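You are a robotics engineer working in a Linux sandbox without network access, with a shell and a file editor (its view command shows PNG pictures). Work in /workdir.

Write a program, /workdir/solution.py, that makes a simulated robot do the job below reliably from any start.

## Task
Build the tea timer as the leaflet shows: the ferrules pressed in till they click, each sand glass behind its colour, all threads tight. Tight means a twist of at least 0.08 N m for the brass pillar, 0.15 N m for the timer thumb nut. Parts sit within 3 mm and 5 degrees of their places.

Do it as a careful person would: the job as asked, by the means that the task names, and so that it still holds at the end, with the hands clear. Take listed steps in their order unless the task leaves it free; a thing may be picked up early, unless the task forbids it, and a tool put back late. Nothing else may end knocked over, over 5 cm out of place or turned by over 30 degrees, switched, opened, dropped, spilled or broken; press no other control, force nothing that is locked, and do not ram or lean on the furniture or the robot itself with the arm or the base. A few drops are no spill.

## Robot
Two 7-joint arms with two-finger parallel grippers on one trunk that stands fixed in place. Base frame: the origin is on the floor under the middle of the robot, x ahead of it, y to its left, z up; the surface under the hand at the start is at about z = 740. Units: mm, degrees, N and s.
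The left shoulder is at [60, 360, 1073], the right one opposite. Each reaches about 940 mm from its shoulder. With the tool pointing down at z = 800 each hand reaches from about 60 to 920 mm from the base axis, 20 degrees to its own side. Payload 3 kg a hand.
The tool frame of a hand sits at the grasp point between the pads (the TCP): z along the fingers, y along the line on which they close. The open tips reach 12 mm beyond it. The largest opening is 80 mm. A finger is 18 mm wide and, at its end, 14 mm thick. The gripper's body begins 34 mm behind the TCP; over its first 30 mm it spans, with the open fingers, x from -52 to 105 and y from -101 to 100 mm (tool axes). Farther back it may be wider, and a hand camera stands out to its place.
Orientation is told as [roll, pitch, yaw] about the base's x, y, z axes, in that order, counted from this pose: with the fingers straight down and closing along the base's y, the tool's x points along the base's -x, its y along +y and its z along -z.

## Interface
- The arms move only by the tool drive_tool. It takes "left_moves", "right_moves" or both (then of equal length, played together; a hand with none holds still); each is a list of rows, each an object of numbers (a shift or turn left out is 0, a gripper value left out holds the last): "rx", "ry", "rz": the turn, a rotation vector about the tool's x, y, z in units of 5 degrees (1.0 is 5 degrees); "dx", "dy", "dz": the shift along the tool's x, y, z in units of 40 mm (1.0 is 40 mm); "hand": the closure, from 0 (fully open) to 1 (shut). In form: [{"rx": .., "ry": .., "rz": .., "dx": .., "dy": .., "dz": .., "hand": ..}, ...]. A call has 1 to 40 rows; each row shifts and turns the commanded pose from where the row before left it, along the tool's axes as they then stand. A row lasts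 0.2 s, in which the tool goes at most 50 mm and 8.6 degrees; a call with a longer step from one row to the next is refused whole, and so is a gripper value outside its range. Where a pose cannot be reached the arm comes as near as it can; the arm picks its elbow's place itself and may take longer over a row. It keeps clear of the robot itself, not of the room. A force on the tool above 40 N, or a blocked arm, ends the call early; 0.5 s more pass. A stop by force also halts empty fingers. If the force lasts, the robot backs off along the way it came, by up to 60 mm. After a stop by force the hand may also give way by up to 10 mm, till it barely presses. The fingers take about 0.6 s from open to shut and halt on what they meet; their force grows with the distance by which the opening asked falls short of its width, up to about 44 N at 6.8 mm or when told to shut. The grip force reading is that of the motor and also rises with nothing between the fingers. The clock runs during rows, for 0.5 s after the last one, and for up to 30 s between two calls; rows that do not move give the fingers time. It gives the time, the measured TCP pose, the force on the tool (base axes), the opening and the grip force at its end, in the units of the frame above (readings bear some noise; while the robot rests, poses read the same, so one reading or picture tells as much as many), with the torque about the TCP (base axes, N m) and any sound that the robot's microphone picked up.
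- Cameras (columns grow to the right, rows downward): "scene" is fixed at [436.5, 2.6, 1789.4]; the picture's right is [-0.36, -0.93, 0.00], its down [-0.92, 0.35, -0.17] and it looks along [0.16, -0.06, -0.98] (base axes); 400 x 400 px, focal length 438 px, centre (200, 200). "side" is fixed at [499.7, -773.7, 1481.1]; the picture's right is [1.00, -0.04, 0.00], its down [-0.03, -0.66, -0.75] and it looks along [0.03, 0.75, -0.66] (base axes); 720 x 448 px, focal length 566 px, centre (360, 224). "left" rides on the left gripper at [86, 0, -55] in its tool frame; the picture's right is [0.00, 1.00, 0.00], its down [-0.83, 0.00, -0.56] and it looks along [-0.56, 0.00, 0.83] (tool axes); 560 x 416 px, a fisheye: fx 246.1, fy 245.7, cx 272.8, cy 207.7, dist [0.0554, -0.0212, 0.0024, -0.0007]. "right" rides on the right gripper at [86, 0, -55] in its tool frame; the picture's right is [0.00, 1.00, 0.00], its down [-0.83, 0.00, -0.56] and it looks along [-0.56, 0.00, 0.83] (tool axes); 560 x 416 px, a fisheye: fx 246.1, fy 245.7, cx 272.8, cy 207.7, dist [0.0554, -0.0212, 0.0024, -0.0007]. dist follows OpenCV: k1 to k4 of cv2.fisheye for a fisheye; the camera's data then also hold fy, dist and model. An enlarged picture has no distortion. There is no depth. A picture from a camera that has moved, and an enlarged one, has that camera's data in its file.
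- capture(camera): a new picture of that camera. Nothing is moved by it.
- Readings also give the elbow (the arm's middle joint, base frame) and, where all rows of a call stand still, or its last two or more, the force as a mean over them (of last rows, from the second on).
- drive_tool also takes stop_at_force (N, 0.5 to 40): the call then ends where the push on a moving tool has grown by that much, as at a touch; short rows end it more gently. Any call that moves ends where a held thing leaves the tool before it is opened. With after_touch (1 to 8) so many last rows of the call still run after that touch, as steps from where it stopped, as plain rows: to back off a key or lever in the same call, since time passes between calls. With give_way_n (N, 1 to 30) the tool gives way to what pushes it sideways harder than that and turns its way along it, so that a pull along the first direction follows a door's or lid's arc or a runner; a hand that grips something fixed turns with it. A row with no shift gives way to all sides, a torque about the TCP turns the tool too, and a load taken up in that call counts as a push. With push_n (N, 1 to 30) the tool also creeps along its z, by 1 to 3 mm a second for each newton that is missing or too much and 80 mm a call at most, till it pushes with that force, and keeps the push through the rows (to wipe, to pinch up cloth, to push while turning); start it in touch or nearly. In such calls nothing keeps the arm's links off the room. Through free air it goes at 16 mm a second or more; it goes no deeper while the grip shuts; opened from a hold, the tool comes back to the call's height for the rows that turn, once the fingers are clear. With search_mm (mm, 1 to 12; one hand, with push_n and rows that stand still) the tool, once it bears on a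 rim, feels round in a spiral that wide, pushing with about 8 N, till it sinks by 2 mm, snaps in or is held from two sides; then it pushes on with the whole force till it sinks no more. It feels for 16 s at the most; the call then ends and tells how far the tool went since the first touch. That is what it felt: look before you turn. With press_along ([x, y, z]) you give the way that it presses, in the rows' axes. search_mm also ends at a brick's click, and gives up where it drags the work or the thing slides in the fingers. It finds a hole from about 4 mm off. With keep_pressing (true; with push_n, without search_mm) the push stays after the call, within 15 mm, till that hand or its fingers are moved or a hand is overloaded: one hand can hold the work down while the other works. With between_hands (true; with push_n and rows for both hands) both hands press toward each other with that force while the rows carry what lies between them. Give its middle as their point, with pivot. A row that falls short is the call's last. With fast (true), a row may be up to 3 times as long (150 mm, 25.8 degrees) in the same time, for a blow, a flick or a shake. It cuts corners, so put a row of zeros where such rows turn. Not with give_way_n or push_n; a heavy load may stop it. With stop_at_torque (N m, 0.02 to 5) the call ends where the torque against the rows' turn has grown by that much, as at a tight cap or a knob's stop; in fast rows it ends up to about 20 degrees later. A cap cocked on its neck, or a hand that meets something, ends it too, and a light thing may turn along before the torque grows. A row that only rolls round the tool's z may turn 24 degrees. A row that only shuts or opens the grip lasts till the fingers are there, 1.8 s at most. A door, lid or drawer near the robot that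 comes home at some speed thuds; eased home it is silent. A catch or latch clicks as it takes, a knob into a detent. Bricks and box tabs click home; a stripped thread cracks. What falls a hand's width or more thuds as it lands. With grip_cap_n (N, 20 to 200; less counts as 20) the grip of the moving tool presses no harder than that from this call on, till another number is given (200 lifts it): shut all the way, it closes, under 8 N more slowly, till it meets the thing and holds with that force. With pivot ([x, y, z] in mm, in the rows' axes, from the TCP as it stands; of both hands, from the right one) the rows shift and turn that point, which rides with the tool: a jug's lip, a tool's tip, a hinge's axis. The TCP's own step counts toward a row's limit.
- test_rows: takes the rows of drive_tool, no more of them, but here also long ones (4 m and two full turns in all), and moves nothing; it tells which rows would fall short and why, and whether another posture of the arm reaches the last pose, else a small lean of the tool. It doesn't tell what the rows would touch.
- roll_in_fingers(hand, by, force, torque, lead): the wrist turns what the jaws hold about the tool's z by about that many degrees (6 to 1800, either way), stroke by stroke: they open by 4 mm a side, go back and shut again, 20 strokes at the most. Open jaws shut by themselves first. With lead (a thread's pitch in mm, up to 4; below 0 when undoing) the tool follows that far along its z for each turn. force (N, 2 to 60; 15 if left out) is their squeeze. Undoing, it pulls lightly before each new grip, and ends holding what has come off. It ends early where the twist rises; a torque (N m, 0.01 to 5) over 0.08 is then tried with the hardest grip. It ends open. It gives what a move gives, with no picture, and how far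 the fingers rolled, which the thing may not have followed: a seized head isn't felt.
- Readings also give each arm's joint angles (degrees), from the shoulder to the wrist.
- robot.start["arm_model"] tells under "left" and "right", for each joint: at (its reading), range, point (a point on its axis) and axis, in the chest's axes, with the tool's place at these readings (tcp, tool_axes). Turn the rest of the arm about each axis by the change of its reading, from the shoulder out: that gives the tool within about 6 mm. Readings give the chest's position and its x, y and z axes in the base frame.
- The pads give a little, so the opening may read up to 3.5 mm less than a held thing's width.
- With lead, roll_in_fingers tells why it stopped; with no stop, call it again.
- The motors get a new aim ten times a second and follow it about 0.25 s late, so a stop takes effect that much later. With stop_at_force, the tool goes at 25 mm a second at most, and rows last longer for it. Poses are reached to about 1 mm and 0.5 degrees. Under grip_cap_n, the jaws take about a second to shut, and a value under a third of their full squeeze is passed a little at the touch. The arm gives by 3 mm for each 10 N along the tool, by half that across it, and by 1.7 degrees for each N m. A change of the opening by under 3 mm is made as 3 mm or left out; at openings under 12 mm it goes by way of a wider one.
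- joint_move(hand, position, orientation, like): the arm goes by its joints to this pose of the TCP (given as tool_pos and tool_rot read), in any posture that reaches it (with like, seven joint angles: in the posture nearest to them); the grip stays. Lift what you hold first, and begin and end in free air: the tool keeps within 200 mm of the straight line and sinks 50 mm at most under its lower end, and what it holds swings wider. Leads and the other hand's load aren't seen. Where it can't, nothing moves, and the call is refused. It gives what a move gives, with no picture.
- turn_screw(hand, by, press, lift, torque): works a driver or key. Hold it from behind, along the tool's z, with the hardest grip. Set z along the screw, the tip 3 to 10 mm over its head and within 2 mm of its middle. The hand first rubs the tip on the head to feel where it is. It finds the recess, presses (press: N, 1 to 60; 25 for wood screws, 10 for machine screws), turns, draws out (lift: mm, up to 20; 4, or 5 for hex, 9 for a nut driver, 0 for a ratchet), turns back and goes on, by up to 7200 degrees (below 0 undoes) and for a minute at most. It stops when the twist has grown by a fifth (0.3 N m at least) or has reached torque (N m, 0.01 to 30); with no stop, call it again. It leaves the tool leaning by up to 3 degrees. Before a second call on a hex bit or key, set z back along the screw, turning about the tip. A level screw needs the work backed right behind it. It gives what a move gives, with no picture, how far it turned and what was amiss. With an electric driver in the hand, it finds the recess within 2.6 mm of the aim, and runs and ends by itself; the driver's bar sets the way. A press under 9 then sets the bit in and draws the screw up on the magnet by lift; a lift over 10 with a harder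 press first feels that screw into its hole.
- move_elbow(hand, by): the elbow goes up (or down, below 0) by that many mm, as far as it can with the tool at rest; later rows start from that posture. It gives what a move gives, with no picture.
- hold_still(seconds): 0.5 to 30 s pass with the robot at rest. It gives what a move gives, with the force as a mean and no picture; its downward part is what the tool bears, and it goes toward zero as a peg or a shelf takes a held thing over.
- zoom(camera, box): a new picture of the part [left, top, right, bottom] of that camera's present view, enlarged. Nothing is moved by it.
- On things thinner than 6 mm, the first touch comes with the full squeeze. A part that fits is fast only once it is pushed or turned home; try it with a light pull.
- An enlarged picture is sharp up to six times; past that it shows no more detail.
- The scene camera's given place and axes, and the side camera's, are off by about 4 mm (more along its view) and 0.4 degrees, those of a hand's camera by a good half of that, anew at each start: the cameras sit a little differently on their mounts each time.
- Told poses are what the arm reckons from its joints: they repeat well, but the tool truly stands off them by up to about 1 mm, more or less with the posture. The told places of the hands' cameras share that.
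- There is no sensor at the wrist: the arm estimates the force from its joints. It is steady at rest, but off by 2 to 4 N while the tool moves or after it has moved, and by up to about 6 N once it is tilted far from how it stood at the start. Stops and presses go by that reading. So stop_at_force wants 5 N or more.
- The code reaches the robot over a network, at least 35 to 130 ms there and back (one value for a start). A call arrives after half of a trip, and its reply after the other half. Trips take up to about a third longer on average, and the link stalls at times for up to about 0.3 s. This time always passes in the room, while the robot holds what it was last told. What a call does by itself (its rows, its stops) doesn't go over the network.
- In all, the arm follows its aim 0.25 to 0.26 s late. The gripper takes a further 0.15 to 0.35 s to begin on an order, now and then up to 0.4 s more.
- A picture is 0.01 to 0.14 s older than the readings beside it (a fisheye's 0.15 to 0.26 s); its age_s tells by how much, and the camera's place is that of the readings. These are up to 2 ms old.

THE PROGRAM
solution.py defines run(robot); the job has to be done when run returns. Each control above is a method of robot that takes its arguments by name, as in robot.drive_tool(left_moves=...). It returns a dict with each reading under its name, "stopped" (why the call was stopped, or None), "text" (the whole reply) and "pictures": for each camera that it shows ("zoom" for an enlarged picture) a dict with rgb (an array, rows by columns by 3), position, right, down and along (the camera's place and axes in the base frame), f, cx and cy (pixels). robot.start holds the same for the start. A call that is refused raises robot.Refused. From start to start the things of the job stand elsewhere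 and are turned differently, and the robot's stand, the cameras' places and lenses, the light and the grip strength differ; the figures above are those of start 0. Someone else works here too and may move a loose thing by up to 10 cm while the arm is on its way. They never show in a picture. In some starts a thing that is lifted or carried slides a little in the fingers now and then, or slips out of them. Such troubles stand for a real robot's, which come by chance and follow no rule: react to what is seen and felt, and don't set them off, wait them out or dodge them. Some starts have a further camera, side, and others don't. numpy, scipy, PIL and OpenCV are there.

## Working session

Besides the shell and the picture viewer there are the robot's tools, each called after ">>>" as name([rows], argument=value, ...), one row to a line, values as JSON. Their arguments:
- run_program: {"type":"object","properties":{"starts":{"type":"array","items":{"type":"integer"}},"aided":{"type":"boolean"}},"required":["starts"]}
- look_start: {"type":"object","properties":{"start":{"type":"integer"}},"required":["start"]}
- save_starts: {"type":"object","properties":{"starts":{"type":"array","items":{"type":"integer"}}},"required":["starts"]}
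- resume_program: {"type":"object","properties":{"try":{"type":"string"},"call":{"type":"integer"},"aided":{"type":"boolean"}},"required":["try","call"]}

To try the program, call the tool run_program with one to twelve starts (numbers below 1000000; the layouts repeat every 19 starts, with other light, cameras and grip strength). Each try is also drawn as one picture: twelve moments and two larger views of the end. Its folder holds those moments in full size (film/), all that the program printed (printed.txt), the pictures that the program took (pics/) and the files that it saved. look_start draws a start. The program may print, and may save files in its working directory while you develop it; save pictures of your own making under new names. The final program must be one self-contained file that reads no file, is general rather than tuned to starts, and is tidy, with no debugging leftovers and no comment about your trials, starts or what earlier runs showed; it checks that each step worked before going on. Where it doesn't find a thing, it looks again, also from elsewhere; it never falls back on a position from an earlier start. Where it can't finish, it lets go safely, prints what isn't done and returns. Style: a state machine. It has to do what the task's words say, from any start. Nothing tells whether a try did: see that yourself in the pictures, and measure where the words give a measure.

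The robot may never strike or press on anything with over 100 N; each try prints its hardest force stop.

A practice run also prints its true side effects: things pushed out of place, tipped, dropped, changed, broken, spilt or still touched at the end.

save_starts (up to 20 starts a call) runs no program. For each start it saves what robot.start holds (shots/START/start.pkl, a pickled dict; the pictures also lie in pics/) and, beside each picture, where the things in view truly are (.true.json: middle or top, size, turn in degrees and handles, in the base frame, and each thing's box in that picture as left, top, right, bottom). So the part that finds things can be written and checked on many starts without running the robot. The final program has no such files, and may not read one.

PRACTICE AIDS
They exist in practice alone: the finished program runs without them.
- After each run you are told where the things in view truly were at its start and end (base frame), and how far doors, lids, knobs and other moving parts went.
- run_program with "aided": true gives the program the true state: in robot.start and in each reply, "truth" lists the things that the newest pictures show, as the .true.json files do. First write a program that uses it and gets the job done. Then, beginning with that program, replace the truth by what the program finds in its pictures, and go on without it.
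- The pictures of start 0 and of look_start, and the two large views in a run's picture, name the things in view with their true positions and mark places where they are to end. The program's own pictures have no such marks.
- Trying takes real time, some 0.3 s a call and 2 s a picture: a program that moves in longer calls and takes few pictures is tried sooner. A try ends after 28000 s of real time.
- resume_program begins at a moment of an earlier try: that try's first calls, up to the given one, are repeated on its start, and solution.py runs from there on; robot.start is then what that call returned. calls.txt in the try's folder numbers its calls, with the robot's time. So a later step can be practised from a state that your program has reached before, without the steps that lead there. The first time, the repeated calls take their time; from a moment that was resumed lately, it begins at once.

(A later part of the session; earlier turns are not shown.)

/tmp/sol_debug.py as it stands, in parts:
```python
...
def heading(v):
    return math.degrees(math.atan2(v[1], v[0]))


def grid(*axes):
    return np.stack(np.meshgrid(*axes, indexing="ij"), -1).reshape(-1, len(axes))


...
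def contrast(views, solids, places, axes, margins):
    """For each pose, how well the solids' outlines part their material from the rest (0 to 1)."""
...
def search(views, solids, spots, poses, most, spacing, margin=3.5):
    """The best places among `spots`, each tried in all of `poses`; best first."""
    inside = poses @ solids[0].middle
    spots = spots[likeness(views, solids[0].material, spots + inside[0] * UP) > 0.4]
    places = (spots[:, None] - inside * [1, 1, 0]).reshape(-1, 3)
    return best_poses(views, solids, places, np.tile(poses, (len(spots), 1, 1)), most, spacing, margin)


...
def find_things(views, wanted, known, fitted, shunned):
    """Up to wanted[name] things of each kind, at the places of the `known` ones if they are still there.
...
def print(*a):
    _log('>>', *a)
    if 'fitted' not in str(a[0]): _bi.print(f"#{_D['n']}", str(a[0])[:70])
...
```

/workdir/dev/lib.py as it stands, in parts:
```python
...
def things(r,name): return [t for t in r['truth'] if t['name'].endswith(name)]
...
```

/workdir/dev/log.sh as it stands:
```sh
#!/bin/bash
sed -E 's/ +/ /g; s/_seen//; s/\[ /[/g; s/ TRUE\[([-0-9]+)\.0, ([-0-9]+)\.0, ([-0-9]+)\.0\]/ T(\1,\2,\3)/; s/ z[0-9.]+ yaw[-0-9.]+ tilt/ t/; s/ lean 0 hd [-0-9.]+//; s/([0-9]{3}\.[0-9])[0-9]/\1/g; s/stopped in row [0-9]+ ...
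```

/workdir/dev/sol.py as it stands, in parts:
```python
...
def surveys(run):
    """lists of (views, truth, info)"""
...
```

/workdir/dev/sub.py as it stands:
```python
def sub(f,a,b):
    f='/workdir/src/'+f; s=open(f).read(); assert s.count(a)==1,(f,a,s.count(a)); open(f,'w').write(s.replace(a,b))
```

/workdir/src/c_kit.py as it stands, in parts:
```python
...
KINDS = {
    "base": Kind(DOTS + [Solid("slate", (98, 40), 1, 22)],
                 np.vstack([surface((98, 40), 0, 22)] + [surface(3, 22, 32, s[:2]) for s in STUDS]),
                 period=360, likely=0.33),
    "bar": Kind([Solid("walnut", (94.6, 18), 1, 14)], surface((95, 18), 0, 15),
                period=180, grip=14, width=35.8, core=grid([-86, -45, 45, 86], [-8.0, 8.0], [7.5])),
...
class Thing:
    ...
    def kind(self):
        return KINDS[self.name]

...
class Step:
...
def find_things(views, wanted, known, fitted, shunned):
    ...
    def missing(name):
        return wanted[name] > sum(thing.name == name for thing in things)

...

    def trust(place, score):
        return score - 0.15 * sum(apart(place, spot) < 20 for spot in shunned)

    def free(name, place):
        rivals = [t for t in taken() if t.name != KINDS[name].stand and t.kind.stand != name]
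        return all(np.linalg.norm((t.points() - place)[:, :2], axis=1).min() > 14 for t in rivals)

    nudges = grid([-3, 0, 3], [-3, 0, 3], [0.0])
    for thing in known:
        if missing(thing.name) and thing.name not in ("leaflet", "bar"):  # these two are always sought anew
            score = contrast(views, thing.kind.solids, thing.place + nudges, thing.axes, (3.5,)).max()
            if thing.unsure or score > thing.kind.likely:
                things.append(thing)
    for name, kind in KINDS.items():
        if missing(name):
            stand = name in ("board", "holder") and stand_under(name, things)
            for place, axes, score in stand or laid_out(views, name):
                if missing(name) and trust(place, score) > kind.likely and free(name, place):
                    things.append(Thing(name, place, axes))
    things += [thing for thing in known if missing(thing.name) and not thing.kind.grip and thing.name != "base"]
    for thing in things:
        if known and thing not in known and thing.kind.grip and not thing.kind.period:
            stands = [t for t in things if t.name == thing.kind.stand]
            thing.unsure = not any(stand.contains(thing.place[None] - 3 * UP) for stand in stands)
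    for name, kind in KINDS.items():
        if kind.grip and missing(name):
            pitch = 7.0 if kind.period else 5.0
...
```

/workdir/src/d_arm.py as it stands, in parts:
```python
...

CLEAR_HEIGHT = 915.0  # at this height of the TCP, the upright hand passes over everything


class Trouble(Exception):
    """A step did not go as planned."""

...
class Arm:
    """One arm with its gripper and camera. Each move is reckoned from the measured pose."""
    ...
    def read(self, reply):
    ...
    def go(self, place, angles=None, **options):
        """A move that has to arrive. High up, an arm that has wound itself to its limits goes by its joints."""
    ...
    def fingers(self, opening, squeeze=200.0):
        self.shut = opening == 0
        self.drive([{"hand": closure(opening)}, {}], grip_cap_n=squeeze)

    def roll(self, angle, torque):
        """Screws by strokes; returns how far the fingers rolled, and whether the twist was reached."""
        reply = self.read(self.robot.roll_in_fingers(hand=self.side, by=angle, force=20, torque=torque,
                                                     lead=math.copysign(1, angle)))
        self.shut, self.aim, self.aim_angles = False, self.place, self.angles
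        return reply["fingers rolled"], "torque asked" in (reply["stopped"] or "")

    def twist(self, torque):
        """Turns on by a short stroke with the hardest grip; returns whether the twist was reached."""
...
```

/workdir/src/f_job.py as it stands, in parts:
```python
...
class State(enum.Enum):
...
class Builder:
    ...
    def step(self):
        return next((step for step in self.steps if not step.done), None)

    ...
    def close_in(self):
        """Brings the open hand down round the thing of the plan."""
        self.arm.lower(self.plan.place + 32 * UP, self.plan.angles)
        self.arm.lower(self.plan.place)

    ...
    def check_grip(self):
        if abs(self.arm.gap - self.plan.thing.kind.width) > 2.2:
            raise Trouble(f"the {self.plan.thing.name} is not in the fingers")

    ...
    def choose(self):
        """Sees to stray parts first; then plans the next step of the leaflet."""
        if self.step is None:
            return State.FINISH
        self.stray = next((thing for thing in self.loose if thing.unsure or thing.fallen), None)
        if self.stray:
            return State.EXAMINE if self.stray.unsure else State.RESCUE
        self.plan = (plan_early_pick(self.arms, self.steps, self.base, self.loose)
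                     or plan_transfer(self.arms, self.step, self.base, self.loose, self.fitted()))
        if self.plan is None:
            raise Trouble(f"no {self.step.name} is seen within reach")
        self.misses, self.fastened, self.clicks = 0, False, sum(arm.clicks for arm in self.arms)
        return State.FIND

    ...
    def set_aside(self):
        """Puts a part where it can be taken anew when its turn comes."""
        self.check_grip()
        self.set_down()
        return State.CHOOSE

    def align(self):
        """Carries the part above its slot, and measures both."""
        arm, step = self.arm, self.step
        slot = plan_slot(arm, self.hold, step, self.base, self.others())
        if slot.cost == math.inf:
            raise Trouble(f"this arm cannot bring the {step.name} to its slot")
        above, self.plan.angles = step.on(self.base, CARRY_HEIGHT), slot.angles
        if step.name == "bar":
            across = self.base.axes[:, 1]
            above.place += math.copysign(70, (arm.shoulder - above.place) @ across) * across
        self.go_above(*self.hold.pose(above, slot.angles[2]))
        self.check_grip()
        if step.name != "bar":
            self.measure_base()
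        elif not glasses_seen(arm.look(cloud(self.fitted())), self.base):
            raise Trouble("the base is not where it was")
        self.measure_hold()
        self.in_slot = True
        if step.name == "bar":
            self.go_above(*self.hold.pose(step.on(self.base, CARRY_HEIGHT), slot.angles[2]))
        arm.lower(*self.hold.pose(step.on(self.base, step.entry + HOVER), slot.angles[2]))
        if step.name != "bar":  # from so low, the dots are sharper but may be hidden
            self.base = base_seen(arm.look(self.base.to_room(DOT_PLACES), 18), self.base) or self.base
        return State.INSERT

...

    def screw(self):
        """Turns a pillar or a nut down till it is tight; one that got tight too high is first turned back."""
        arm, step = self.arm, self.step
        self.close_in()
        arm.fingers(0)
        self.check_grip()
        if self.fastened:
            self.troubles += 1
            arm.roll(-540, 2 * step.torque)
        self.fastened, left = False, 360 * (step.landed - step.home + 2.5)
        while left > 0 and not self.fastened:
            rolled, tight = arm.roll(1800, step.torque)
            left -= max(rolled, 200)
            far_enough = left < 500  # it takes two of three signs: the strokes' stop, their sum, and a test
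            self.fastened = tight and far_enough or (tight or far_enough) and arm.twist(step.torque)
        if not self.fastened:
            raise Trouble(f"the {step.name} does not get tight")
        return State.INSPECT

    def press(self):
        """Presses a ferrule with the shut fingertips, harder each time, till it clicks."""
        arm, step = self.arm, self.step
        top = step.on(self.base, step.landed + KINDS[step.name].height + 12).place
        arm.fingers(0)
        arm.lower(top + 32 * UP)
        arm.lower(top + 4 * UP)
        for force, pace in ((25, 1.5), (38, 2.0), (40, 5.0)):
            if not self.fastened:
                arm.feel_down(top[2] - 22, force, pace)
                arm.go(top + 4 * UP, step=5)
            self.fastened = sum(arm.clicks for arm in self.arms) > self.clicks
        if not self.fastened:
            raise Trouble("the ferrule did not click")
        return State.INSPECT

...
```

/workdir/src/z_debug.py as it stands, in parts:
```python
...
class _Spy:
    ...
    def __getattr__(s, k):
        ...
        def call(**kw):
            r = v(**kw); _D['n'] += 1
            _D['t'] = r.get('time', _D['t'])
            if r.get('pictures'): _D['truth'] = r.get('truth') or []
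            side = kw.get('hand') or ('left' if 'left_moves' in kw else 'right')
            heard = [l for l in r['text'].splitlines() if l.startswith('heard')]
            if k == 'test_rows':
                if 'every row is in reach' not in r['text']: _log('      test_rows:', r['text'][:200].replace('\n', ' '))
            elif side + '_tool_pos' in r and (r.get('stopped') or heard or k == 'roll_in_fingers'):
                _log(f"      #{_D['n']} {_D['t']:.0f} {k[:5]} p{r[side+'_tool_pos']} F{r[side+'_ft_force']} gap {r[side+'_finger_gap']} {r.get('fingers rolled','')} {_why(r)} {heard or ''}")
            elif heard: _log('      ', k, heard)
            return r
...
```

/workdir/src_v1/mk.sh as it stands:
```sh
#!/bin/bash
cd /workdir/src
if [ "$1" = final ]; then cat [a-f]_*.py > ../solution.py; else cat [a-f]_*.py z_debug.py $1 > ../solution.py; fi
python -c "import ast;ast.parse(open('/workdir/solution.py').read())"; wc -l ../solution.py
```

```bash
cd /workdir/src; cat > /tmp/e.py <<'EOF'
exec(open('/workdir/dev/sub.py').read())
sub('c_kit.py', '''    nudges = grid([-3, 0, 3], [-3, 0, 3], [0.0])
    for thing in known:
        if missing(thing.name) and thing.name not in ("leaflet", "bar"):  # these two are always sought anew
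            score = contrast(views, thing.kind.solids, thing.place + nudges, thing.axes, (3.5,)).max()
            if thing.unsure or score > thing.kind.likely:
                things.append(thing)
''', '''    def match(name, place, axes):
        return contrast(views, KINDS[name].solids, place + grid([-3, 0, 3], [-3, 0, 3], [0.0]), axes, (3.5,)).max()

    def told_apart(name, place, axes):
        """A nut's outline fits a ferrule fairly well, but not the other way round."""
        wide = match("ferrule", place, axes) > 0.72 * match("nut", place, axes)
        return name != ("nut" if wide else "ferrule")

    for thing in known:
        if missing(thing.name) and thing.name not in ("leaflet", "bar"):  # these two are always sought anew
            if thing.unsure or match(thing.name, thing.place, thing.axes) > thing.kind.likely:
                things.append(thing)
''')
sub('c_kit.py', '''                if missing(name) and trust(place, score) > kind.likely and free(name, place):
                    things''', '''                if (missing(name) and trust(place, score) > kind.likely
                        and free(name, place) and told_apart(name, place, axes)):
                    things''')
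sub('f_job.py', '''        if self.plan is None:
            raise Trouble(f"no {self.step.name} is seen within reach")
''', '''        if self.plan is None:  # it may have been taken for another part, so the unchecked ones are sought anew too
            self.loose = [t for t in self.loose if not t.kind.grip or t.examined and t.name != self.step.name]
            raise Trouble(f"no {self.step.name} is seen within reach")
''')
sub('f_job.py', '''        if slot.cost == math.inf:
            raise Trouble(f"this arm cannot bring the {step.name} to its slot")
''', '''        if slot.cost == math.inf:
            return State.SET_ASIDE
''')
sub('f_job.py', '''        """Puts a part where it can be taken anew when its turn comes."""''',
 '''        """Puts a part where either arm can take it anew."""''')
sub('f_job.py', '''        arm, step = self.arm, self.step
        self.close_in()
        arm.fingers(0)
        self.check_grip()
        if self.fastened:
            self.troubles += 1
            arm.roll(-540, 2 * step.torque)
        self.fastened, left = False, 360 * (step.landed - step.home + 2.5)
        while left > 0 and not self.fastened:
            rolled, tight = arm.roll(1800, step.torque)
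''', '''        arm, step, width = self.arm, self.step, self.plan.thing.kind.width
        self.close_in()
        arm.fingers(0)
        self.check_grip()
        if self.fastened:
            self.troubles += 1
            for _ in range(3):
                arm.roll(-1, 2 * step.torque, width)
        self.fastened, left = False, 360 * (step.landed - step.home + 2.5)
        while left > 0 and not self.fastened:
            rolled, tight = arm.roll(1, step.torque, width)
''')
sub('d_arm.py', '''    def roll(self, angle, torque):
        """Screws by strokes; returns how far the fingers rolled, and whether the twist was reached."""
        reply = self.read(self.robot.roll_in_fingers(hand=self.side, by=angle, force=20, torque=torque,
                                                     lead=math.copysign(1, angle)))
        self.shut, self.aim, self.aim_angles = False, self.place, self.angles
''', '''    def roll(self, way, torque, width):
        """Screws a part in (1) or out (-1) by a stroke; returns how far it went, and whether the twist was reached."""
        if self.shut:
            self.fingers(width + 12)
        self.go(self.place, [0, 0, heading(self.place - self.shoulder) + self.sign * MID_WRIST + way * STROKE / 2])
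        reply = self.read(self.robot.roll_in_fingers(hand=self.side, by=way * STROKE, force=20, torque=torque, lead=way))
        self.shut, self.aim, self.aim_angles = self.gap < width + 4, self.place, self.angles
        if self.shut:
            raise Trouble(f"the {self.side} hand's stroke was broken off")
''')
sub('d_arm.py', '''passes over everything

''', '''passes over everything
MID_WRIST = -45.0     # the middle of the last joint's range
STROKE = 260          # a turn about that middle which keeps the joint off its limits, where the elbow would swing

''')
EOF
python /tmp/e.py; ./mk.sh; awk 'length>120{print FILENAME": "FNR": "length}' [a-f]_*.py; sed -n 1,12p d_arm.py
```

```text
1908 ../solution.py
d_arm.py: 152: 121


# ---------------------------------------------------------------- the arms

CLEAR_HEIGHT = 915.0  # at this height of the TCP, the upright hand passes over everything
MID_WRIST = -45.0     # the middle of the last joint's range
STROKE = 260          # a turn about that middle which keeps the joint off its limits, where the elbow would swing


class Trouble(Exception):
    """A step did not go as planned."""
```

```bash
cd /workdir; cat > dev/r4.py <<'EOF'
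import re,glob,numpy as np
R={'pillar':[], 'nut':[]}
for f in sorted(glob.glob('/workdir/runs/0[23][0-4]_start1??/log.txt')):
    z=None;tot=0
    for l in open(f):
        m=re.search(r'sunk_seen: (pillar|nut) mid.* z([0-9.]+)',l)
        if m: name,z,tot=m[1],float(m[2]),0
        m=re.search(r'roll_ .*gap [0-9.]+ ([0-9.]+) (.*)',l)
        if m:
            tot+=float(m[1])
            if 'TIGHT' in m[2]: R[name].append((z-(762 if name=='pillar' else 859),tot))
for k,v in R.items():
    v=np.array(v); print(k,len(v),'dz',np.percentile(v[:,0],[0,5,50,95,100]).round(1),'tot',np.percentile(v[:,1],[0,5,50,95,100]).round(),'tot-360dz',np.percentile(v[:,1]-360*v[:,0],[0,5,50,95,100]).round())
EOF
python dev/r4.py
```

```text
pillar 72 dz [2.5 2.6 3.5 4.3 4.6] tot [1392. 1402. 1424. 1748. 2407.] tot-360dz [-237. -148.  185.  576. 1471.]
nut 62 dz [0.1 4.4 5.1 5.8 6.2] tot [1349. 2150. 2214. 2594. 3111.] tot-360dz [-143.   88.  427.  724. 1455.]
```

```bash
cd /workdir/src; cat > /tmp/e.py <<'EOF'
exec(open('/workdir/dev/sub.py').read())
sub('d_arm.py', '''        reply = self.read(self.robot.roll_in_fingers(hand=self.side, by=way * STROKE, force=20, torque=torque, lead=way))
        self.shut, self.aim, self.aim_angles = self.gap < width + 4, self.place, self.angles
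''', '''        reply = self.robot.roll_in_fingers(hand=self.side, by=way * STROKE, force=20, torque=torque, lead=way)
        self.read(reply)
        self.shut, self.aim, self.aim_angles = self.gap < width + 4, self.place, self.angles
''')
s=open('f_job.py').read()
a=s.index('    def screw(self):'); b=s.index('    def press(self):')
s=s[:a]+'''    def screw(self):
        """Turns a pillar or a nut down till it is tight; one that got tight too high is first turned back."""
        arm, step, kind = self.arm, self.step, self.plan.thing.kind
        self.close_in()
        arm.fingers(0)
        self.check_grip()
        if self.fastened:
            self.troubles += 1
            for _ in range(3):
                arm.roll(-1, 2 * step.torque, kind.width)
        self.fastened, left = False, 360 * (arm.place[2] - kind.grip - step.home + 2)  # the pitch is 1 mm
        while not self.fastened:
            if left < -900:
                raise Trouble(f"the {step.name} does not get tight")
            rolled, tight = arm.roll(1, step.torque, kind.width)
            left -= max(rolled, 200)
            # It takes two of three signs: the stroke's stop, the strokes' sum, and a test.
            self.fastened = tight and left < 0 or (tight or left < 0) and arm.twist(step.torque)
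        return State.INSPECT

'''+s[b:]
open('f_job.py','w').write(s)
EOF
python /tmp/e.py; cd ..; cat src/a_head.py src/b_vision.py src/d_arm.py > solution.py; cat >> solution.py <<'EOF'
def run(robot):
    s=robot.start
    a=Arm.__new__(Arm); a.robot=robot; a.side='right'; a.sign=-1; a.shoulder=np.array([60,-360,1073.]); a.clicks=0; a.shut=True
    a.read(s); a.aim,a.aim_angles=a.place,a.angles
    out=[]
    for i in range(11):
        r=a.roll(1,0.25,21.2)
        out.append((r,a.twist(0.16),round(a.place[2],1)))
    print([(int(r[0]),int(r[1]),int(t),float(z)) for r,t,z in out])
EOF
```

```text
(no output)
```

>>> resume_program(try="032_start128", call=427)

```text
start 128: the program ran to its end; ended at 1189 s after 67 calls; force stops 0; side effects: none; picture: runs/036_start128/film.png
truly, at the start (base frame, mm): timer base middle [694.0, -39.0, 756.0], turned 51.0 degrees; green sand glass middle [728.0, 203.0, 791.0], turned -73.0 degrees; yellow sand glass middle [744.0, 150.0, 791.0], turned -73.0 degrees; red sand glass middle [712.0, 255.0, 791.0], turned -73.0 degrees; walnut bar middle [501.0, -39.0, 747.0], turned 109.0 degrees; brass pillar middle [605.0, -241.0, 804.0], turned -65.0 degrees; timer thumb nut middle [722.0, -363.0, 748.0], turned -92.0 degrees; brass pillar middle [639.0, -314.0, 804.0], turned -65.0 degrees; timer thumb nut middle [774.0, -193.0, 748.0], turned 138.0 degrees; brass ferrule middle [558.0, 105.0, 749.0], turned -108.0 degrees; brass ferrule middle [503.0, 118.0, 749.0], turned -79.0 degrees; brass ferrule middle [586.0, 191.0, 749.0], turned -44.0 degrees; pillar board middle [622.0, -278.0, 750.0], turned -65.0 degrees; glass holder middle [728.0, 203.0, 752.0], turned -73.0 degrees
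truly, at the end (base frame, mm): timer base middle [692.0, -39.0, 756.0], turned 50.0 degrees; green sand glass middle [665.0, -64.0, 804.0], turned 27.0 degrees; yellow sand glass middle [688.0, -35.0, 804.0], turned -168.0 degrees; red sand glass middle [711.0, -7.0, 804.0], turned 177.0 degrees; walnut bar middle [687.0, -35.0, 852.0], turned 50.0 degrees; brass pillar middle [638.0, -95.0, 816.0], turned -67.0 degrees; timer thumb nut middle [722.0, -363.0, 748.0], turned -92.0 degrees; brass pillar middle [738.0, 25.0, 816.0], turned -39.0 degrees; timer thumb nut middle [638.0, -95.0, 867.0], turned 163.0 degrees; brass ferrule middle [664.0, -64.0, 764.0], turned -43.0 degrees; brass ferrule middle [688.0, -35.0, 764.0], turned -64.0 degrees; brass ferrule middle [711.0, -7.0, 764.0], turned -164.0 degrees; pillar board middle [622.0, -277.0, 750.0], turned -65.0 degrees; leaflet middle [946.0, -1.0, 873.0], turned -81.0 degrees; glass holder middle [727.0, 203.0, 752.0], turned -73.0 degrees
[(260, 0, 0, 880.1), (260, 0, 0, 879.2), (260, 0, 0, 878.5), (260, 0, 0, 877.9), (260, 0, 0, 876.8), (260, 0, 0, 876.5), (260, 0, 1, 875.1), (155, 1, 1, 874.7), (260, 0, 1, 874.3), (260, 0, 1, 874.0), (260, 0, 1, 873.7)]
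```

```bash
cd /workdir/src; cat > /tmp/e.py <<'EOF'
exec(open('/workdir/dev/sub.py').read())
sub('f_job.py', "        self.fastened, left = False, 360 * (arm.place[2] - kind.grip - step.home + 2)  # the pitch is 1 mm\n",
 "        self.fastened = False\n        left = 360 * (arm.place[2] - kind.grip - step.home + 3)  # a turn for each mm, and three to spare\n")
sub('f_job.py', "if left < -900:", "if left < -720:")
sub('z_debug.py', "or k == 'roll_in_fingers'):", "or k == 'roll_in_fingers' and r['fingers rolled'] != 260):")
EOF
python /tmp/e.py; ./mk.sh; awk 'length>120{print FILENAME": "FNR": "length}' [a-f]_*.py; cd ../dev; cat > sv8.py <<'EOF'
from sol import *
for run in sys.argv[1:]:
    views,_,xs=next(surveys(run))
    th=find_things(views,{n:k.count for n,k in KINDS.items()},[],lambda b:[],[])
    print(run,' '.join(f"{t.name[:5]}({t.place[0]:.0f},{t.place[1]:.0f}{'?'*t.unsure})" for t in th))
EOF
python sv8.py 032_start130 032_start133 032_start127
```

```text
1910 ../solution.py
032_start130 base(570,-87) bar(777,-390) pilla(670,-266) pilla(658,-346) ferru(564,123) ferru(622,29) green(684,168) red g(680,222) yello(690,112) nut(492,24) nut(372,-121) board(664,-306) holde(685,167) leafl(920,60) ferru(395,180?)
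032_start133 base(485,-165) bar(723,-164) pilla(755,-303) pilla(786,-376) ferru(481,179) ferru(612,48) ferru(486,88) green(713,87) red g(701,142) yello(725,34) nut(681,-58) nut(557,-41) board(770,-340) holde(713,88) leafl(960,40)
032_start127 base(688,49) bar(499,-269) pilla(643,-195) pilla(652,-116) ferru(435,223) ferru(679,195) ferru(485,215) green(648,319) red g(638,373) yello(656,265) nut(500,-64) nut(537,41) board(647,-155) holde(648,319) leafl(940,40)
```

>>> run_program(starts=[130,136,137,138,139,140,141,142,143,144,145,146])

```text
start 130: the program ran to its end; ended at 1448 s after 640 calls; force stops 0; side effects: none; picture: runs/037_start130/film.png
truly, at the start (base frame, mm): timer base middle [570.0, -87.0, 756.0], turned -168.0 degrees; green sand glass middle [685.0, 168.0, 791.0], turned -85.0 degrees; yellow sand glass middle [690.0, 113.0, 791.0], turned -85.0 degrees; red sand glass middle [680.0, 223.0, 791.0], turned -85.0 degrees; walnut bar middle [776.0, -389.0, 747.0], turned -86.0 degrees; brass pillar middle [672.0, -267.0, 804.0], turned -97.0 degrees; timer thumb nut middle [494.0, 24.0, 748.0], turned 91.0 degrees; brass pillar middle [662.0, -346.0, 804.0], turned -97.0 degrees; timer thumb nut middle [374.0, -120.0, 748.0], turned -162.0 degrees; brass ferrule middle [624.0, 29.0, 749.0], turned -113.0 degrees; brass ferrule middle [565.0, 122.0, 749.0], turned 44.0 degrees; brass ferrule middle [396.0, 181.0, 749.0], turned 157.0 degrees; glass holder middle [685.0, 168.0, 752.0], turned -85.0 degrees; pillar board middle [667.0, -306.0, 750.0], turned -97.0 degrees; leaflet middle [916.0, 69.0, 873.0], turned -78.0 degrees
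truly, at the end (base frame, mm): timer base middle [570.0, -88.0, 756.0], turned -168.0 degrees; green sand glass middle [607.0, -86.0, 804.0], turned 172.0 degrees; yellow sand glass middle [571.0, -95.0, 804.0], turned -33.0 degrees; red sand glass middle [535.0, -102.0, 804.0], turned -48.0 degrees; walnut bar middle [572.0, -94.0, 852.0], turned -168.0 degrees; brass pillar middle [647.0, -78.0, 816.0], turned -79.0 degrees; timer thumb nut middle [647.0, -78.0, 867.0], turned 84.0 degrees; brass pillar middle [495.0, -110.0, 816.0], turned -29.0 degrees; timer thumb nut middle [495.0, -110.0, 867.0], turned 165.0 degrees; brass ferrule middle [535.0, -102.0, 764.0], turned -78.0 degrees; brass ferrule middle [571.0, -94.0, 764.0], turned 56.0 degrees; brass ferrule middle [607.0, -86.0, 764.0], turned 64.0 degrees; pillar board middle [667.0, -306.0, 750.0], turned -97.0 degrees; caddy middle [450.0, -880.0, 775.0], turned 0.0 degrees
#305 examine: no ferrule lies where one was thought to be
#637 the tea timer is built
#640 END t=1448 undone 0 surveys 2 mem 254MB

start 136: the program ran to its end; ended at 1345 s after 582 calls; force stops 1, the hardest at 43 N; side effects: none; picture: runs/037_start136/film.png
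truly, at the start (base frame, mm): timer base middle [575.0, -41.0, 756.0], turned -12.0 degrees; green sand glass middle [686.0, 163.0, 791.0], turned -77.0 degrees; yellow sand glass middle [698.0, 110.0, 791.0], turned -77.0 degrees; red sand glass middle [673.0, 217.0, 791.0], turned -77.0 degrees; walnut bar middle [388.0, -198.0, 747.0], turned -2.0 degrees; brass pillar middle [650.0, -167.0, 804.0], turned -83.0 degrees; timer thumb nut middle [754.0, -161.0, 748.0], turned 9.0 degrees; brass pillar middle [661.0, -246.0, 804.0], turned -83.0 degrees; timer thumb nut middle [641.0, -328.0, 748.0], turned -27.0 degrees; brass ferrule middle [598.0, 50.0, 749.0], turned -93.0 degrees; brass ferrule middle [544.0, 163.0, 749.0], turned -8.0 degrees; brass ferrule middle [581.0, 309.0, 749.0], turned -63.0 degrees; pillar board middle [655.0, -207.0, 750.0], turned -83.0 degrees; glass holder middle [686.0, 163.0, 752.0], turned -77.0 degrees
truly, at the end (base frame, mm): timer base middle [576.0, -43.0, 756.0], turned -11.0 degrees; green sand glass middle [540.0, -30.0, 804.0], turned -31.0 degrees; yellow sand glass middle [577.0, -37.0, 804.0], turned -38.0 degrees; red sand glass middle [613.0, -45.0, 804.0], turned 121.0 degrees; walnut bar middle [576.0, -37.0, 852.0], turned -11.0 degrees; brass pillar middle [500.0, -22.0, 816.0], turned -68.0 degrees; timer thumb nut middle [500.0, -22.0, 867.0], turned 43.0 degrees; brass pillar middle [653.0, -53.0, 816.0], turned -64.0 degrees; timer thumb nut middle [653.0, -53.0, 867.0], turned -58.0 degrees; brass ferrule middle [577.0, -37.0, 764.0], turned -99.0 degrees; brass ferrule middle [540.0, -30.0, 764.0], turned -59.0 degrees; brass ferrule middle [613.0, -45.0, 764.0], turned 108.0 degrees; caddy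 middle [450.0, -880.0, 775.0], turned 0.0 degrees
#224 grasp: the ferrule is not in the fingers
#579 the tea timer is built
#582 END t=1345 undone 0 surveys 2 mem 243MB

start 137: the program ran to its end; ended at 1426 s after 591 calls; force stops 3, the hardest at 43 N; side effects: none; picture: runs/037_start137/film.png
truly, at the start (base frame, mm): timer base middle [663.0, -157.0, 756.0], turned -73.0 degrees; green sand glass middle [716.0, 118.0, 791.0], turned -74.0 degrees; yellow sand glass middle [732.0, 65.0, 791.0], turned -74.0 degrees; red sand glass middle [701.0, 171.0, 791.0], turned -74.0 degrees; walnut bar middle [368.0, -299.0, 747.0], turned 75.0 degrees; brass pillar middle [650.0, -355.0, 804.0], turned -54.0 degrees; timer thumb nut middle [409.0, -11.0, 748.0], turned -93.0 degrees; brass pillar middle [698.0, -420.0, 804.0], turned -54.0 degrees; timer thumb nut middle [547.0, -285.0, 748.0], turned 169.0 degrees; brass ferrule middle [466.0, 0.0, 749.0], turned -61.0 degrees; brass ferrule middle [583.0, 24.0, 749.0], turned 6.0 degrees; brass ferrule middle [604.0, 104.0, 749.0], turned -68.0 degrees; pillar board middle [674.0, -387.0, 750.0], turned -54.0 degrees; glass holder middle [716.0, 118.0, 752.0], turned -74.0 degrees; leaflet middle [896.0, -93.0, 873.0], turned -88.0 degrees
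truly, at the end (base frame, mm): timer base middle [665.0, -159.0, 756.0], turned -73.0 degrees; green sand glass middle [660.0, -122.0, 804.0], turned -93.0 degrees; yellow sand glass middle [671.0, -157.0, 804.0], turned -26.0 degrees; red sand glass middle [682.0, -192.0, 804.0], turned -63.0 degrees; walnut bar middle [671.0, -157.0, 852.0], turned 107.0 degrees; brass pillar middle [693.0, -232.0, 816.0], turned -40.0 degrees; timer thumb nut middle [649.0, -82.0, 867.0], turned -119.0 degrees; brass pillar middle [649.0, -82.0, 816.0], turned 0.0 degrees; timer thumb nut middle [693.0, -232.0, 867.0], turned 163.0 degrees; brass ferrule middle [682.0, -193.0, 764.0], turned -24.0 degrees; brass ferrule middle [661.0, -122.0, 764.0], turned -105.0 degrees; brass ferrule middle [671.0, -157.0, 764.0], turned -55.0 degrees; pillar board middle [674.0, -387.0, 750.0], turned -54.0 degrees
#229 grasp: the ferrule is not in the fingers
#588 the tea timer is built
#591 END t=1426 undone 0 surveys 2 mem 247MB

start 138: the program ran to its end; ended at 1668 s after 705 calls; force stops 2, the hardest at 42 N; side effects: none; picture: runs/037_start138/film.png
truly, at the start (base frame, mm): timer base middle [729.0, -53.0, 756.0], turned -176.0 degrees; green sand glass middle [835.0, 158.0, 791.0], turned -67.0 degrees; yellow sand glass middle [856.0, 108.0, 791.0], turned -67.0 degrees; red sand glass middle [814.0, 209.0, 791.0], turned -67.0 degrees; walnut bar middle [505.0, -194.0, 747.0], turned 2.0 degrees; brass pillar middle [728.0, -207.0, 804.0], turned -51.0 degrees; timer thumb nut middle [583.0, -67.0, 748.0], turned -97.0 degrees; brass pillar middle [779.0, -269.0, 804.0], turned -51.0 degrees; timer thumb nut middle [543.0, -23.0, 748.0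], turned 167.0 degrees; brass ferrule middle [644.0, 39.0, 749.0], turned -113.0 degrees; brass ferrule middle [609.0, 104.0, 749.0], turned -87.0 degrees; brass ferrule middle [552.0, 247.0, 749.0], turned 74.0 degrees; pillar board middle [754.0, -238.0, 750.0], turned -51.0 degrees; glass holder middle [835.0, 158.0, 752.0], turned -67.0 degrees; leaflet middle [955.0, -192.0, 873.0], turned -88.0 degrees
truly, at the end (base frame, mm): timer base middle [718.0, -76.0, 756.0], turned 143.0 degrees; green sand glass middle [744.0, -102.0, 804.0], turned -50.0 degrees; yellow sand glass middle [715.0, -80.0, 804.0], turned -107.0 degrees; red sand glass middle [685.0, -58.0, 804.0], turned -83.0 degrees; walnut bar middle [715.0, -81.0, 852.0], turned -37.0 degrees; brass pillar middle [652.0, -33.0, 816.0], turned -35.0 degrees; timer thumb nut middle [652.0, -33.0, 867.0], turned -148.0 degrees; brass pillar middle [776.0, -127.0, 816.0], turned -9.0 degrees; timer thumb nut middle [776.0, -127.0, 867.0], turned 124.0 degrees; brass ferrule middle [714.0, -80.0, 764.0], turned 79.0 degrees; brass ferrule middle [744.0, -103.0, 764.0], turned 11.0 degrees; brass ferrule middle [685.0, -58.0, 764.0], turned 42.0 degrees
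#87 move_base: the base is not in the fingers
#126 move_base: the part slipped out of the right hand
#702 the tea timer is built
#705 END t=1668 undone 0 surveys 4 mem 245MB

start 139: the program ran to its end; ended at 1509 s after 640 calls; force stops 1, the hardest at 41 N; side effects: none; picture: runs/037_start139/film.png
truly, at the start (base frame, mm): timer base middle [723.0, -75.0, 756.0], turned 76.0 degrees; green sand glass middle [719.0, 157.0, 791.0], turned -98.0 degrees; yellow sand glass middle [711.0, 103.0, 791.0], turned -98.0 degrees; red sand glass middle [726.0, 212.0, 791.0], turned -98.0 degrees; walnut bar middle [526.0, -196.0, 747.0], turned -50.0 degrees; brass pillar middle [764.0, -242.0, 804.0], turned -74.0 degrees; timer thumb nut middle [636.0, -215.0, 748.0], turned 168.0 degrees; brass pillar middle [786.0, -319.0, 804.0], turned -74.0 degrees; timer thumb nut middle [621.0, -405.0, 748.0], turned 90.0 degrees; brass ferrule middle [534.0, -39.0, 749.0], turned -128.0 degrees; brass ferrule middle [603.0, 100.0, 749.0], turned -82.0 degrees; brass ferrule middle [565.0, 174.0, 749.0], turned 155.0 degrees; glass holder middle [719.0, 157.0, 752.0], turned -98.0 degrees; pillar board middle [775.0, -280.0, 750.0], turned -74.0 degrees
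truly, at the end (base frame, mm): timer base middle [720.0, -75.0, 756.0], turned 75.0 degrees; green sand glass middle [705.0, -109.0, 804.0], turned -108.0 degrees; yellow sand glass middle [715.0, -74.0, 804.0], turned -161.0 degrees; red sand glass middle [724.0, -38.0, 804.0], turned -172.0 degrees; walnut bar middle [715.0, -74.0, 852.0], turned 75.0 degrees; brass pillar middle [695.0, -149.0, 816.0], turned -128.0 degrees; timer thumb nut middle [734.0, 2.0, 867.0], turned -160.0 degrees; brass pillar middle [734.0, 2.0, 816.0], turned -52.0 degrees; timer thumb nut middle [695.0, -149.0, 867.0], turned 162.0 degrees; brass ferrule middle [705.0, -109.0, 764.0], turned -86.0 degrees; brass ferrule middle [724.0, -38.0, 764.0], turned 154.0 degrees; brass ferrule middle [714.0, -74.0, 764.0], turned -163.0 degrees
#310 align: the green glass is not seen in the hand
#637 the tea timer is built
#640 END t=1509 undone 0 surveys 2 mem 247MB

start 140: the program ran to its end; ended at 1289 s after 557 calls; force stops 0; side effects: none; picture: runs/037_start140/film.png
truly, at the start (base frame, mm): timer base middle [630.0, 76.0, 756.0], turned -86.0 degrees; green sand glass middle [660.0, 369.0, 791.0], turned -104.0 degrees; yellow sand glass middle [648.0, 316.0, 791.0], turned -104.0 degrees; red sand glass middle [673.0, 422.0, 791.0], turned -104.0 degrees; walnut bar middle [433.0, -17.0, 747.0], turned -16.0 degrees; brass pillar middle [751.0, 18.0, 804.0], turned -102.0 degrees; timer thumb nut middle [641.0, 246.0, 748.0], turned -75.0 degrees; brass pillar middle [734.0, -60.0, 804.0], turned -102.0 degrees; timer thumb nut middle [489.0, 101.0, 748.0], turned -17.0 degrees; brass ferrule middle [478.0, 161.0, 749.0], turned -46.0 degrees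; brass ferrule middle [521.0, 265.0, 749.0], turned 124.0 degrees; brass ferrule middle [467.0, 358.0, 749.0], turned -89.0 degrees; glass holder middle [660.0, 369.0, 752.0], turned -104.0 degrees; pillar board middle [742.0, -21.0, 750.0], turned -102.0 degrees
truly, at the end (base frame, mm): timer base middle [626.0, 75.0, 756.0], turned -89.0 degrees; green sand glass middle [631.0, 112.0, 804.0], turned -102.0 degrees; yellow sand glass middle [632.0, 76.0, 804.0], turned -157.0 degrees; red sand glass middle [633.0, 38.0, 804.0], turned -166.0 degrees; walnut bar middle [632.0, 76.0, 852.0], turned -89.0 degrees; brass pillar middle [633.0, -2.0, 816.0], turned -110.0 degrees; timer thumb nut middle [633.0, -2.0, 867.0], turned -44.0 degrees; brass pillar middle [630.0, 154.0, 816.0], turned -86.0 degrees; timer thumb nut middle [630.0, 154.0, 867.0], turned -18.0 degrees; brass ferrule middle [632.0, 76.0, 764.0], turned -59.0 degrees; brass ferrule middle [633.0, 39.0, 764.0], turned -140.0 degrees; brass ferrule middle [631.0, 113.0, 764.0], turned -146.0 degrees; caddy middle [450.0, -780.0, 775.0], turned 0.0 degrees; glass holder middle [661.0, 369.0, 752.0], turned -103.0 degrees; honey middle [420.0, -865.0, 768.0], turned -20.0 degrees
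#195 align: the part slipped out of the left hand
#554 the tea timer is built
#557 END t=1289 undone 0 surveys 2 mem 244MB

start 141: the program ran to its end; ended at 1259 s after 522 calls; force stops 2, the hardest at 43 N; side effects: none; picture: runs/037_start141/film.png
truly, at the start (base frame, mm): timer base middle [653.0, 107.0, 756.0], turned 3.0 degrees; green sand glass middle [739.0, 291.0, 791.0], turned -66.0 degrees; yellow sand glass middle [761.0, 240.0, 791.0], turned -66.0 degrees; red sand glass middle [717.0, 341.0, 791.0], turned -66.0 degrees; walnut bar middle [543.0, -144.0, 747.0], turned -72.0 degrees; brass pillar middle [758.0, -179.0, 804.0], turned -75.0 degrees; timer thumb nut middle [823.0, 40.0, 748.0], turned -120.0 degrees; brass pillar middle [779.0, -257.0, 804.0], turned -75.0 degrees; timer thumb nut middle [723.0, -53.0, 748.0], turned 69.0 degrees; brass ferrule middle [482.0, 145.0, 749.0], turned 80.0 degrees; brass ferrule middle [580.0, 256.0, 749.0], turned 2.0 degrees; brass ferrule middle [647.0, 208.0, 749.0], turned -99.0 degrees; glass holder middle [739.0, 291.0, 752.0], turned -66.0 degrees
truly, at the end (base frame, mm): timer base middle [653.0, 107.0, 756.0], turned 3.0 degrees; green sand glass middle [616.0, 111.0, 804.0], turned -14.0 degrees; yellow sand glass middle [653.0, 113.0, 804.0], turned -13.0 degrees; red sand glass middle [689.0, 115.0, 804.0], turned 131.0 degrees; walnut bar middle [652.0, 113.0, 852.0], turned 3.0 degrees; brass pillar middle [575.0, 109.0, 816.0], turned -66.0 degrees; timer thumb nut middle [731.0, 117.0, 867.0], turned -105.0 degrees; brass pillar middle [731.0, 117.0, 816.0], turned -61.0 degrees; timer thumb nut middle [575.0, 109.0, 867.0], turned 76.0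 degrees; brass ferrule middle [653.0, 113.0, 764.0], turned 158.0 degrees; brass ferrule middle [616.0, 111.0, 764.0], turned 59.0 degrees; brass ferrule middle [690.0, 115.0, 764.0], turned 164.0 degrees; caddy middle [500.0, -830.0, 775.0], turned 0.0 degrees
#519 the tea timer is built
#522 END t=1258 undone 0 surveys 1 mem 227MB

start 142: the program ran to its end; ended at 1206 s after 520 calls; force stops 1, the hardest at 41 N; side effects: none; picture: runs/037_start142/film.png
truly, at the start (base frame, mm): timer base middle [440.0, 95.0, 756.0], turned 90.0 degrees; green sand glass middle [713.0, 150.0, 791.0], turned -69.0 degrees; yellow sand glass middle [733.0, 98.0, 791.0], turned -69.0 degrees; red sand glass middle [694.0, 201.0, 791.0], turned -69.0 degrees; walnut bar middle [682.0, -285.0, 747.0], turned 90.0 degrees; brass pillar middle [784.0, -117.0, 804.0], turned -91.0 degrees; timer thumb nut middle [734.0, -42.0, 748.0], turned 11.0 degrees; brass pillar middle [783.0, -197.0, 804.0], turned -91.0 degrees; timer thumb nut middle [623.0, -49.0, 748.0], turned 17.0 degrees; brass ferrule middle [534.0, 20.0, 749.0], turned 18.0 degrees; brass ferrule middle [588.0, 107.0, 749.0], turned -58.0 degrees; brass ferrule middle [676.0, 290.0, 749.0], turned -123.0 degrees; glass holder middle [713.0, 150.0, 752.0], turned -69.0 degrees; pillar board middle [784.0, -157.0, 750.0], turned -91.0 degrees
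truly, at the end (base frame, mm): timer base middle [439.0, 95.0, 756.0], turned 90.0 degrees; green sand glass middle [433.0, 58.0, 804.0], turned -99.0 degrees; yellow sand glass middle [433.0, 95.0, 804.0], turned -120.0 degrees; red sand glass middle [433.0, 132.0, 804.0], turned -128.0 degrees; walnut bar middle [433.0, 94.0, 852.0], turned 90.0 degrees; brass pillar middle [432.0, 173.0, 816.0], turned -53.0 degrees; timer thumb nut middle [432.0, 173.0, 867.0], turned 36.0 degrees; brass pillar middle [433.0, 17.0, 816.0], turned -30.0 degrees; timer thumb nut middle [433.0, 17.0, 867.0], turned 69.0 degrees; brass ferrule middle [432.0, 132.0, 764.0], turned -67.0 degrees; brass ferrule middle [433.0, 58.0, 764.0], turned -3.0 degrees; brass ferrule middle [433.0, 95.0, 764.0], turned 157.0 degrees; caddy middle [500.0, -880.0, 775.0], turned 0.0 degrees
#517 the tea timer is built
#520 END t=1206 undone 0 surveys 1 mem 226MB

start 143: the program ran to its end; ended at 1383 s after 565 calls; force stops 0; side effects: none; picture: runs/037_start143/film.png
truly, at the start (base frame, mm): timer base middle [687.0, 25.0, 756.0], turned -10.0 degrees; green sand glass middle [776.0, 250.0, 791.0], turned -107.0 degrees; yellow sand glass middle [760.0, 197.0, 791.0], turned -107.0 degrees; red sand glass middle [793.0, 302.0, 791.0], turned -107.0 degrees; walnut bar middle [701.0, -208.0, 747.0], turned 88.0 degrees; brass pillar middle [807.0, -217.0, 804.0], turned -105.0 degrees; timer thumb nut middle [627.0, -308.0, 748.0], turned -117.0 degrees; brass pillar middle [786.0, -294.0, 804.0], turned -105.0 degrees; timer thumb nut middle [598.0, -210.0, 748.0], turned 31.0 degrees; brass ferrule middle [657.0, 141.0, 749.0], turned -118.0 degrees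; brass ferrule middle [543.0, 186.0, 749.0], turned -78.0 degrees; brass ferrule middle [667.0, 219.0, 749.0], turned 57.0 degrees; pillar board middle [796.0, -255.0, 750.0], turned -105.0 degrees; leaflet middle [991.0, -93.0, 873.0], turned -96.0 degrees; glass holder middle [776.0, 250.0, 752.0], turned -107.0 degrees
truly, at the end (base frame, mm): timer base middle [686.0, 26.0, 756.0], turned -11.0 degrees; green sand glass middle [652.0, 38.0, 804.0], turned -34.0 degrees; yellow sand glass middle [688.0, 31.0, 804.0], turned -78.0 degrees; red sand glass middle [724.0, 25.0, 804.0], turned 112.0 degrees; walnut bar middle [687.0, 32.0, 852.0], turned -11.0 degrees; brass pillar middle [764.0, 17.0, 816.0], turned -107.0 degrees; timer thumb nut middle [611.0, 46.0, 867.0], turned -98.0 degrees; brass pillar middle [611.0, 46.0, 816.0], turned -77.0 degrees; timer thumb nut middle [764.0, 17.0, 867.0], turned 81.0 degrees; brass ferrule middle [724.0, 25.0, 764.0], turned 130.0 degrees; brass ferrule middle [651.0, 39.0, 764.0], turned -133.0 degrees; brass ferrule middle [688.0, 32.0, 764.0], turned 112.0 degrees
#358 grasp: the part slipped out of the left hand
#562 the tea timer is built
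#565 END t=1382 undone 0 surveys 2 mem 245MB

start 144: the program ran to its end; ended at 1478 s after 562 calls; force stops 0; side effects: none; picture: runs/037_start144/film.png
truly, at the start (base frame, mm): timer base middle [454.0, -89.0, 756.0], turned 10.0 degrees; green sand glass middle [691.0, 309.0, 791.0], turned -129.0 degrees; yellow sand glass middle [656.0, 266.0, 791.0], turned -129.0 degrees; red sand glass middle [725.0, 352.0, 791.0], turned -129.0 degrees; walnut bar middle [608.0, -146.0, 747.0], turned 97.0 degrees; brass pillar middle [706.0, -172.0, 804.0], turned -86.0 degrees; timer thumb nut middle [729.0, -11.0, 748.0], turned -33.0 degrees; brass pillar middle [712.0, -251.0, 804.0], turned -86.0 degrees; timer thumb nut middle [559.0, -279.0, 748.0], turned -155.0 degrees; brass ferrule middle [529.0, 74.0, 749.0], turned -178.0 degrees; brass ferrule middle [490.0, 204.0, 749.0], turned -91.0 degrees; brass ferrule middle [581.0, 244.0, 749.0], turned -6.0 degrees; pillar board middle [709.0, -212.0, 750.0], turned -86.0 degrees; glass holder middle [691.0, 309.0, 752.0], turned -129.0 degrees; leaflet middle [898.0, -61.0, 873.0], turned -83.0 degrees
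truly, at the end (base frame, mm): timer base middle [455.0, -88.0, 756.0], turned 7.0 degrees; green sand glass middle [417.0, -87.0, 804.0], turned -136.0 degrees; yellow sand glass middle [453.0, -82.0, 804.0], turned -83.0 degrees; red sand glass middle [491.0, -77.0, 804.0], turned 73.0 degrees; walnut bar middle [454.0, -82.0, 852.0], turned 7.0 degrees; brass pillar middle [376.0, -91.0, 816.0], turned -72.0 degrees; timer thumb nut middle [531.0, -73.0, 867.0], turned -21.0 degrees; brass pillar middle [531.0, -73.0, 816.0], turned -63.0 degrees; timer thumb nut middle [376.0, -91.0, 867.0], turned -130.0 degrees; brass ferrule middle [417.0, -86.0, 764.0], turned 150.0 degrees; brass ferrule middle [454.0, -82.0, 764.0], turned -130.0 degrees; brass ferrule middle [491.0, -78.0, 764.0], turned 147.0 degrees; caddy middle [450.0, -830.0, 775.0], turned 0.0 degrees; glass holder middle [691.0, 309.0, 752.0], turned -129.0 degrees
#559 the tea timer is built
#562 END t=1478 undone 0 surveys 1 mem 226MB

start 145: the program ran to its end; ended at 1276 s after 552 calls; force stops 3, the hardest at 43 N; side effects: none; picture: runs/037_start145/film.png
truly, at the start (base frame, mm): timer base middle [620.0, 45.0, 756.0], turned 169.0 degrees; green sand glass middle [784.0, 286.0, 791.0], turned -96.0 degrees; yellow sand glass middle [778.0, 231.0, 791.0], turned -96.0 degrees; red sand glass middle [790.0, 341.0, 791.0], turned -96.0 degrees; walnut bar middle [753.0, -302.0, 747.0], turned 4.0 degrees; brass pillar middle [789.0, -84.0, 804.0], turned -55.0 degrees; timer thumb nut middle [688.0, -96.0, 748.0], turned 169.0 degrees; brass pillar middle [835.0, -150.0, 804.0], turned -55.0 degrees; timer thumb nut middle [532.0, -168.0, 748.0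], turned -14.0 degrees; brass ferrule middle [676.0, 170.0, 749.0], turned -113.0 degrees; brass ferrule middle [608.0, 168.0, 749.0], turned -141.0 degrees; brass ferrule middle [550.0, 273.0, 749.0], turned -100.0 degrees; pillar board middle [812.0, -117.0, 750.0], turned -55.0 degrees; glass holder middle [784.0, 286.0, 752.0], turned -96.0 degrees
truly, at the end (base frame, mm): timer base middle [621.0, 44.0, 756.0], turned 169.0 degrees; green sand glass middle [656.0, 31.0, 804.0], turned -43.0 degrees; yellow sand glass middle [620.0, 37.0, 804.0], turned -82.0 degrees; red sand glass middle [583.0, 45.0, 804.0], turned -95.0 degrees; walnut bar middle [620.0, 38.0, 852.0], turned -11.0 degrees; brass pillar middle [696.0, 23.0, 816.0], turned -80.0 degrees; timer thumb nut middle [543.0, 53.0, 867.0], turned 72.0 degrees; brass pillar middle [543.0, 53.0, 816.0], turned -11.0 degrees; timer thumb nut middle [696.0, 23.0, 867.0], turned 3.0 degrees; brass ferrule middle [620.0, 38.0, 764.0], turned -131.0 degrees; brass ferrule middle [583.0, 45.0, 764.0], turned -117.0 degrees; brass ferrule middle [656.0, 31.0, 764.0], turned 123.0 degrees; caddy middle [550.0, -830.0, 775.0], turned 0.0 degrees
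#549 the tea timer is built
#552 END t=1276 undone 0 surveys 1 mem 228MB

start 146: the program ran to its end; ended at 1336 s after 587 calls; force stops 1, the hardest at 42 N; side effects: none; picture: runs/037_start146/film.png
truly, at the start (base frame, mm): timer base middle [689.0, 50.0, 756.0], turned 75.0 degrees; green sand glass middle [651.0, 321.0, 791.0], turned -81.0 degrees; yellow sand glass middle [659.0, 267.0, 791.0], turned -81.0 degrees; red sand glass middle [642.0, 375.0, 791.0], turned -81.0 degrees; walnut bar middle [501.0, -267.0, 747.0], turned -101.0 degrees; brass pillar middle [656.0, -114.0, 804.0], turned -98.0 degrees; timer thumb nut middle [503.0, -62.0, 748.0], turned 113.0 degrees; brass pillar middle [645.0, -194.0, 804.0], turned -98.0 degrees; timer thumb nut middle [540.0, 43.0, 748.0], turned 58.0 degrees; brass ferrule middle [488.0, 217.0, 749.0], turned -61.0 degrees; brass ferrule middle [437.0, 226.0, 749.0], turned -79.0 degrees; brass ferrule middle [680.0, 198.0, 749.0], turned -89.0 degrees; pillar board middle [650.0, -154.0, 750.0], turned -98.0 degrees; glass holder middle [651.0, 321.0, 752.0], turned -81.0 degrees
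truly, at the end (base frame, mm): timer base middle [686.0, 52.0, 756.0], turned 74.0 degrees; green sand glass middle [671.0, 18.0, 804.0], turned -117.0 degrees; yellow sand glass middle [681.0, 53.0, 804.0], turned -163.0 degrees; red sand glass middle [691.0, 89.0, 804.0], turned -172.0 degrees; walnut bar middle [680.0, 53.0, 852.0], turned -107.0 degrees; brass pillar middle [659.0, -21.0, 816.0], turned -54.0 degrees; timer thumb nut middle [659.0, -21.0, 867.0], turned 143.0 degrees; brass pillar middle [702.0, 129.0, 816.0], turned -84.0 degrees; timer thumb nut middle [702.0, 129.0, 867.0], turned -31.0 degrees; brass ferrule middle [670.0, 18.0, 764.0], turned 21.0 degrees; brass ferrule middle [681.0, 54.0, 764.0], turned -176.0 degrees; brass ferrule middle [691.0, 89.0, 764.0], turned 48.0 degrees; caddy middle [450.0, -830.0, 775.0], turned 0.0 degrees; glass holder middle [651.0, 322.0, 752.0], turned -81.0 degrees
#584 the tea timer is built
#587 END t=1336 undone 0 surveys 1 mem 231MB
```

```bash
cd /workdir; for r in runs/037_*; do echo -n "$(basename $r): "; dev/log.sh $(basename $r) | grep -oE "[0-9.]+ TIGHT|TWIST|heard: (snap|crack|thud)[a-z ]*|(pillar|nut) fitted" | sed 's/\.0 TIGHT/T/; s/TWIST/W/; s/heard: //; s/ fitted/;/; s/pillar/P/; s/nut/N/' | tr '\n' ' '; echo; done
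```

```text
037_start130: 138T W P; 138T W P; snap snap snap 88T W N; 147T W N; 
037_start136: 138T W P; 113T W P; snap snap snap 114T W N; 128T W N; 
037_start137: 138T W P; 138T W P; snap snap snap 124T W N; 177T W N; 
037_start138: 145T W P; 138T W P; snap snap snap 155T W N; 88T W N; 
037_start139: 150T W P; 138T W P; snap snap snap W N; W N; 
037_start140: 145T W P; 150T W P; snap snap snap 173T W N; 99T W N; 
037_start141: 139T W P; 114T W P; snap snap snap 88T W N; 174T W N; 
037_start142: 139T W P; 139T W P; snap snap snap 95T W N; 102T W N; 
037_start143: 113T W P; 144T W P; snap snap snap 202T W N; 98T W N; 
037_start144: W P; W P; snap snap snap W N; 141T W N; 
037_start145: 121T W P; 138T W P; snap snap snap 138T W N; 202T W N; 
037_start146: 32T W P; 138T W P; snap snap snap 120T W N; 95T W N; 
```

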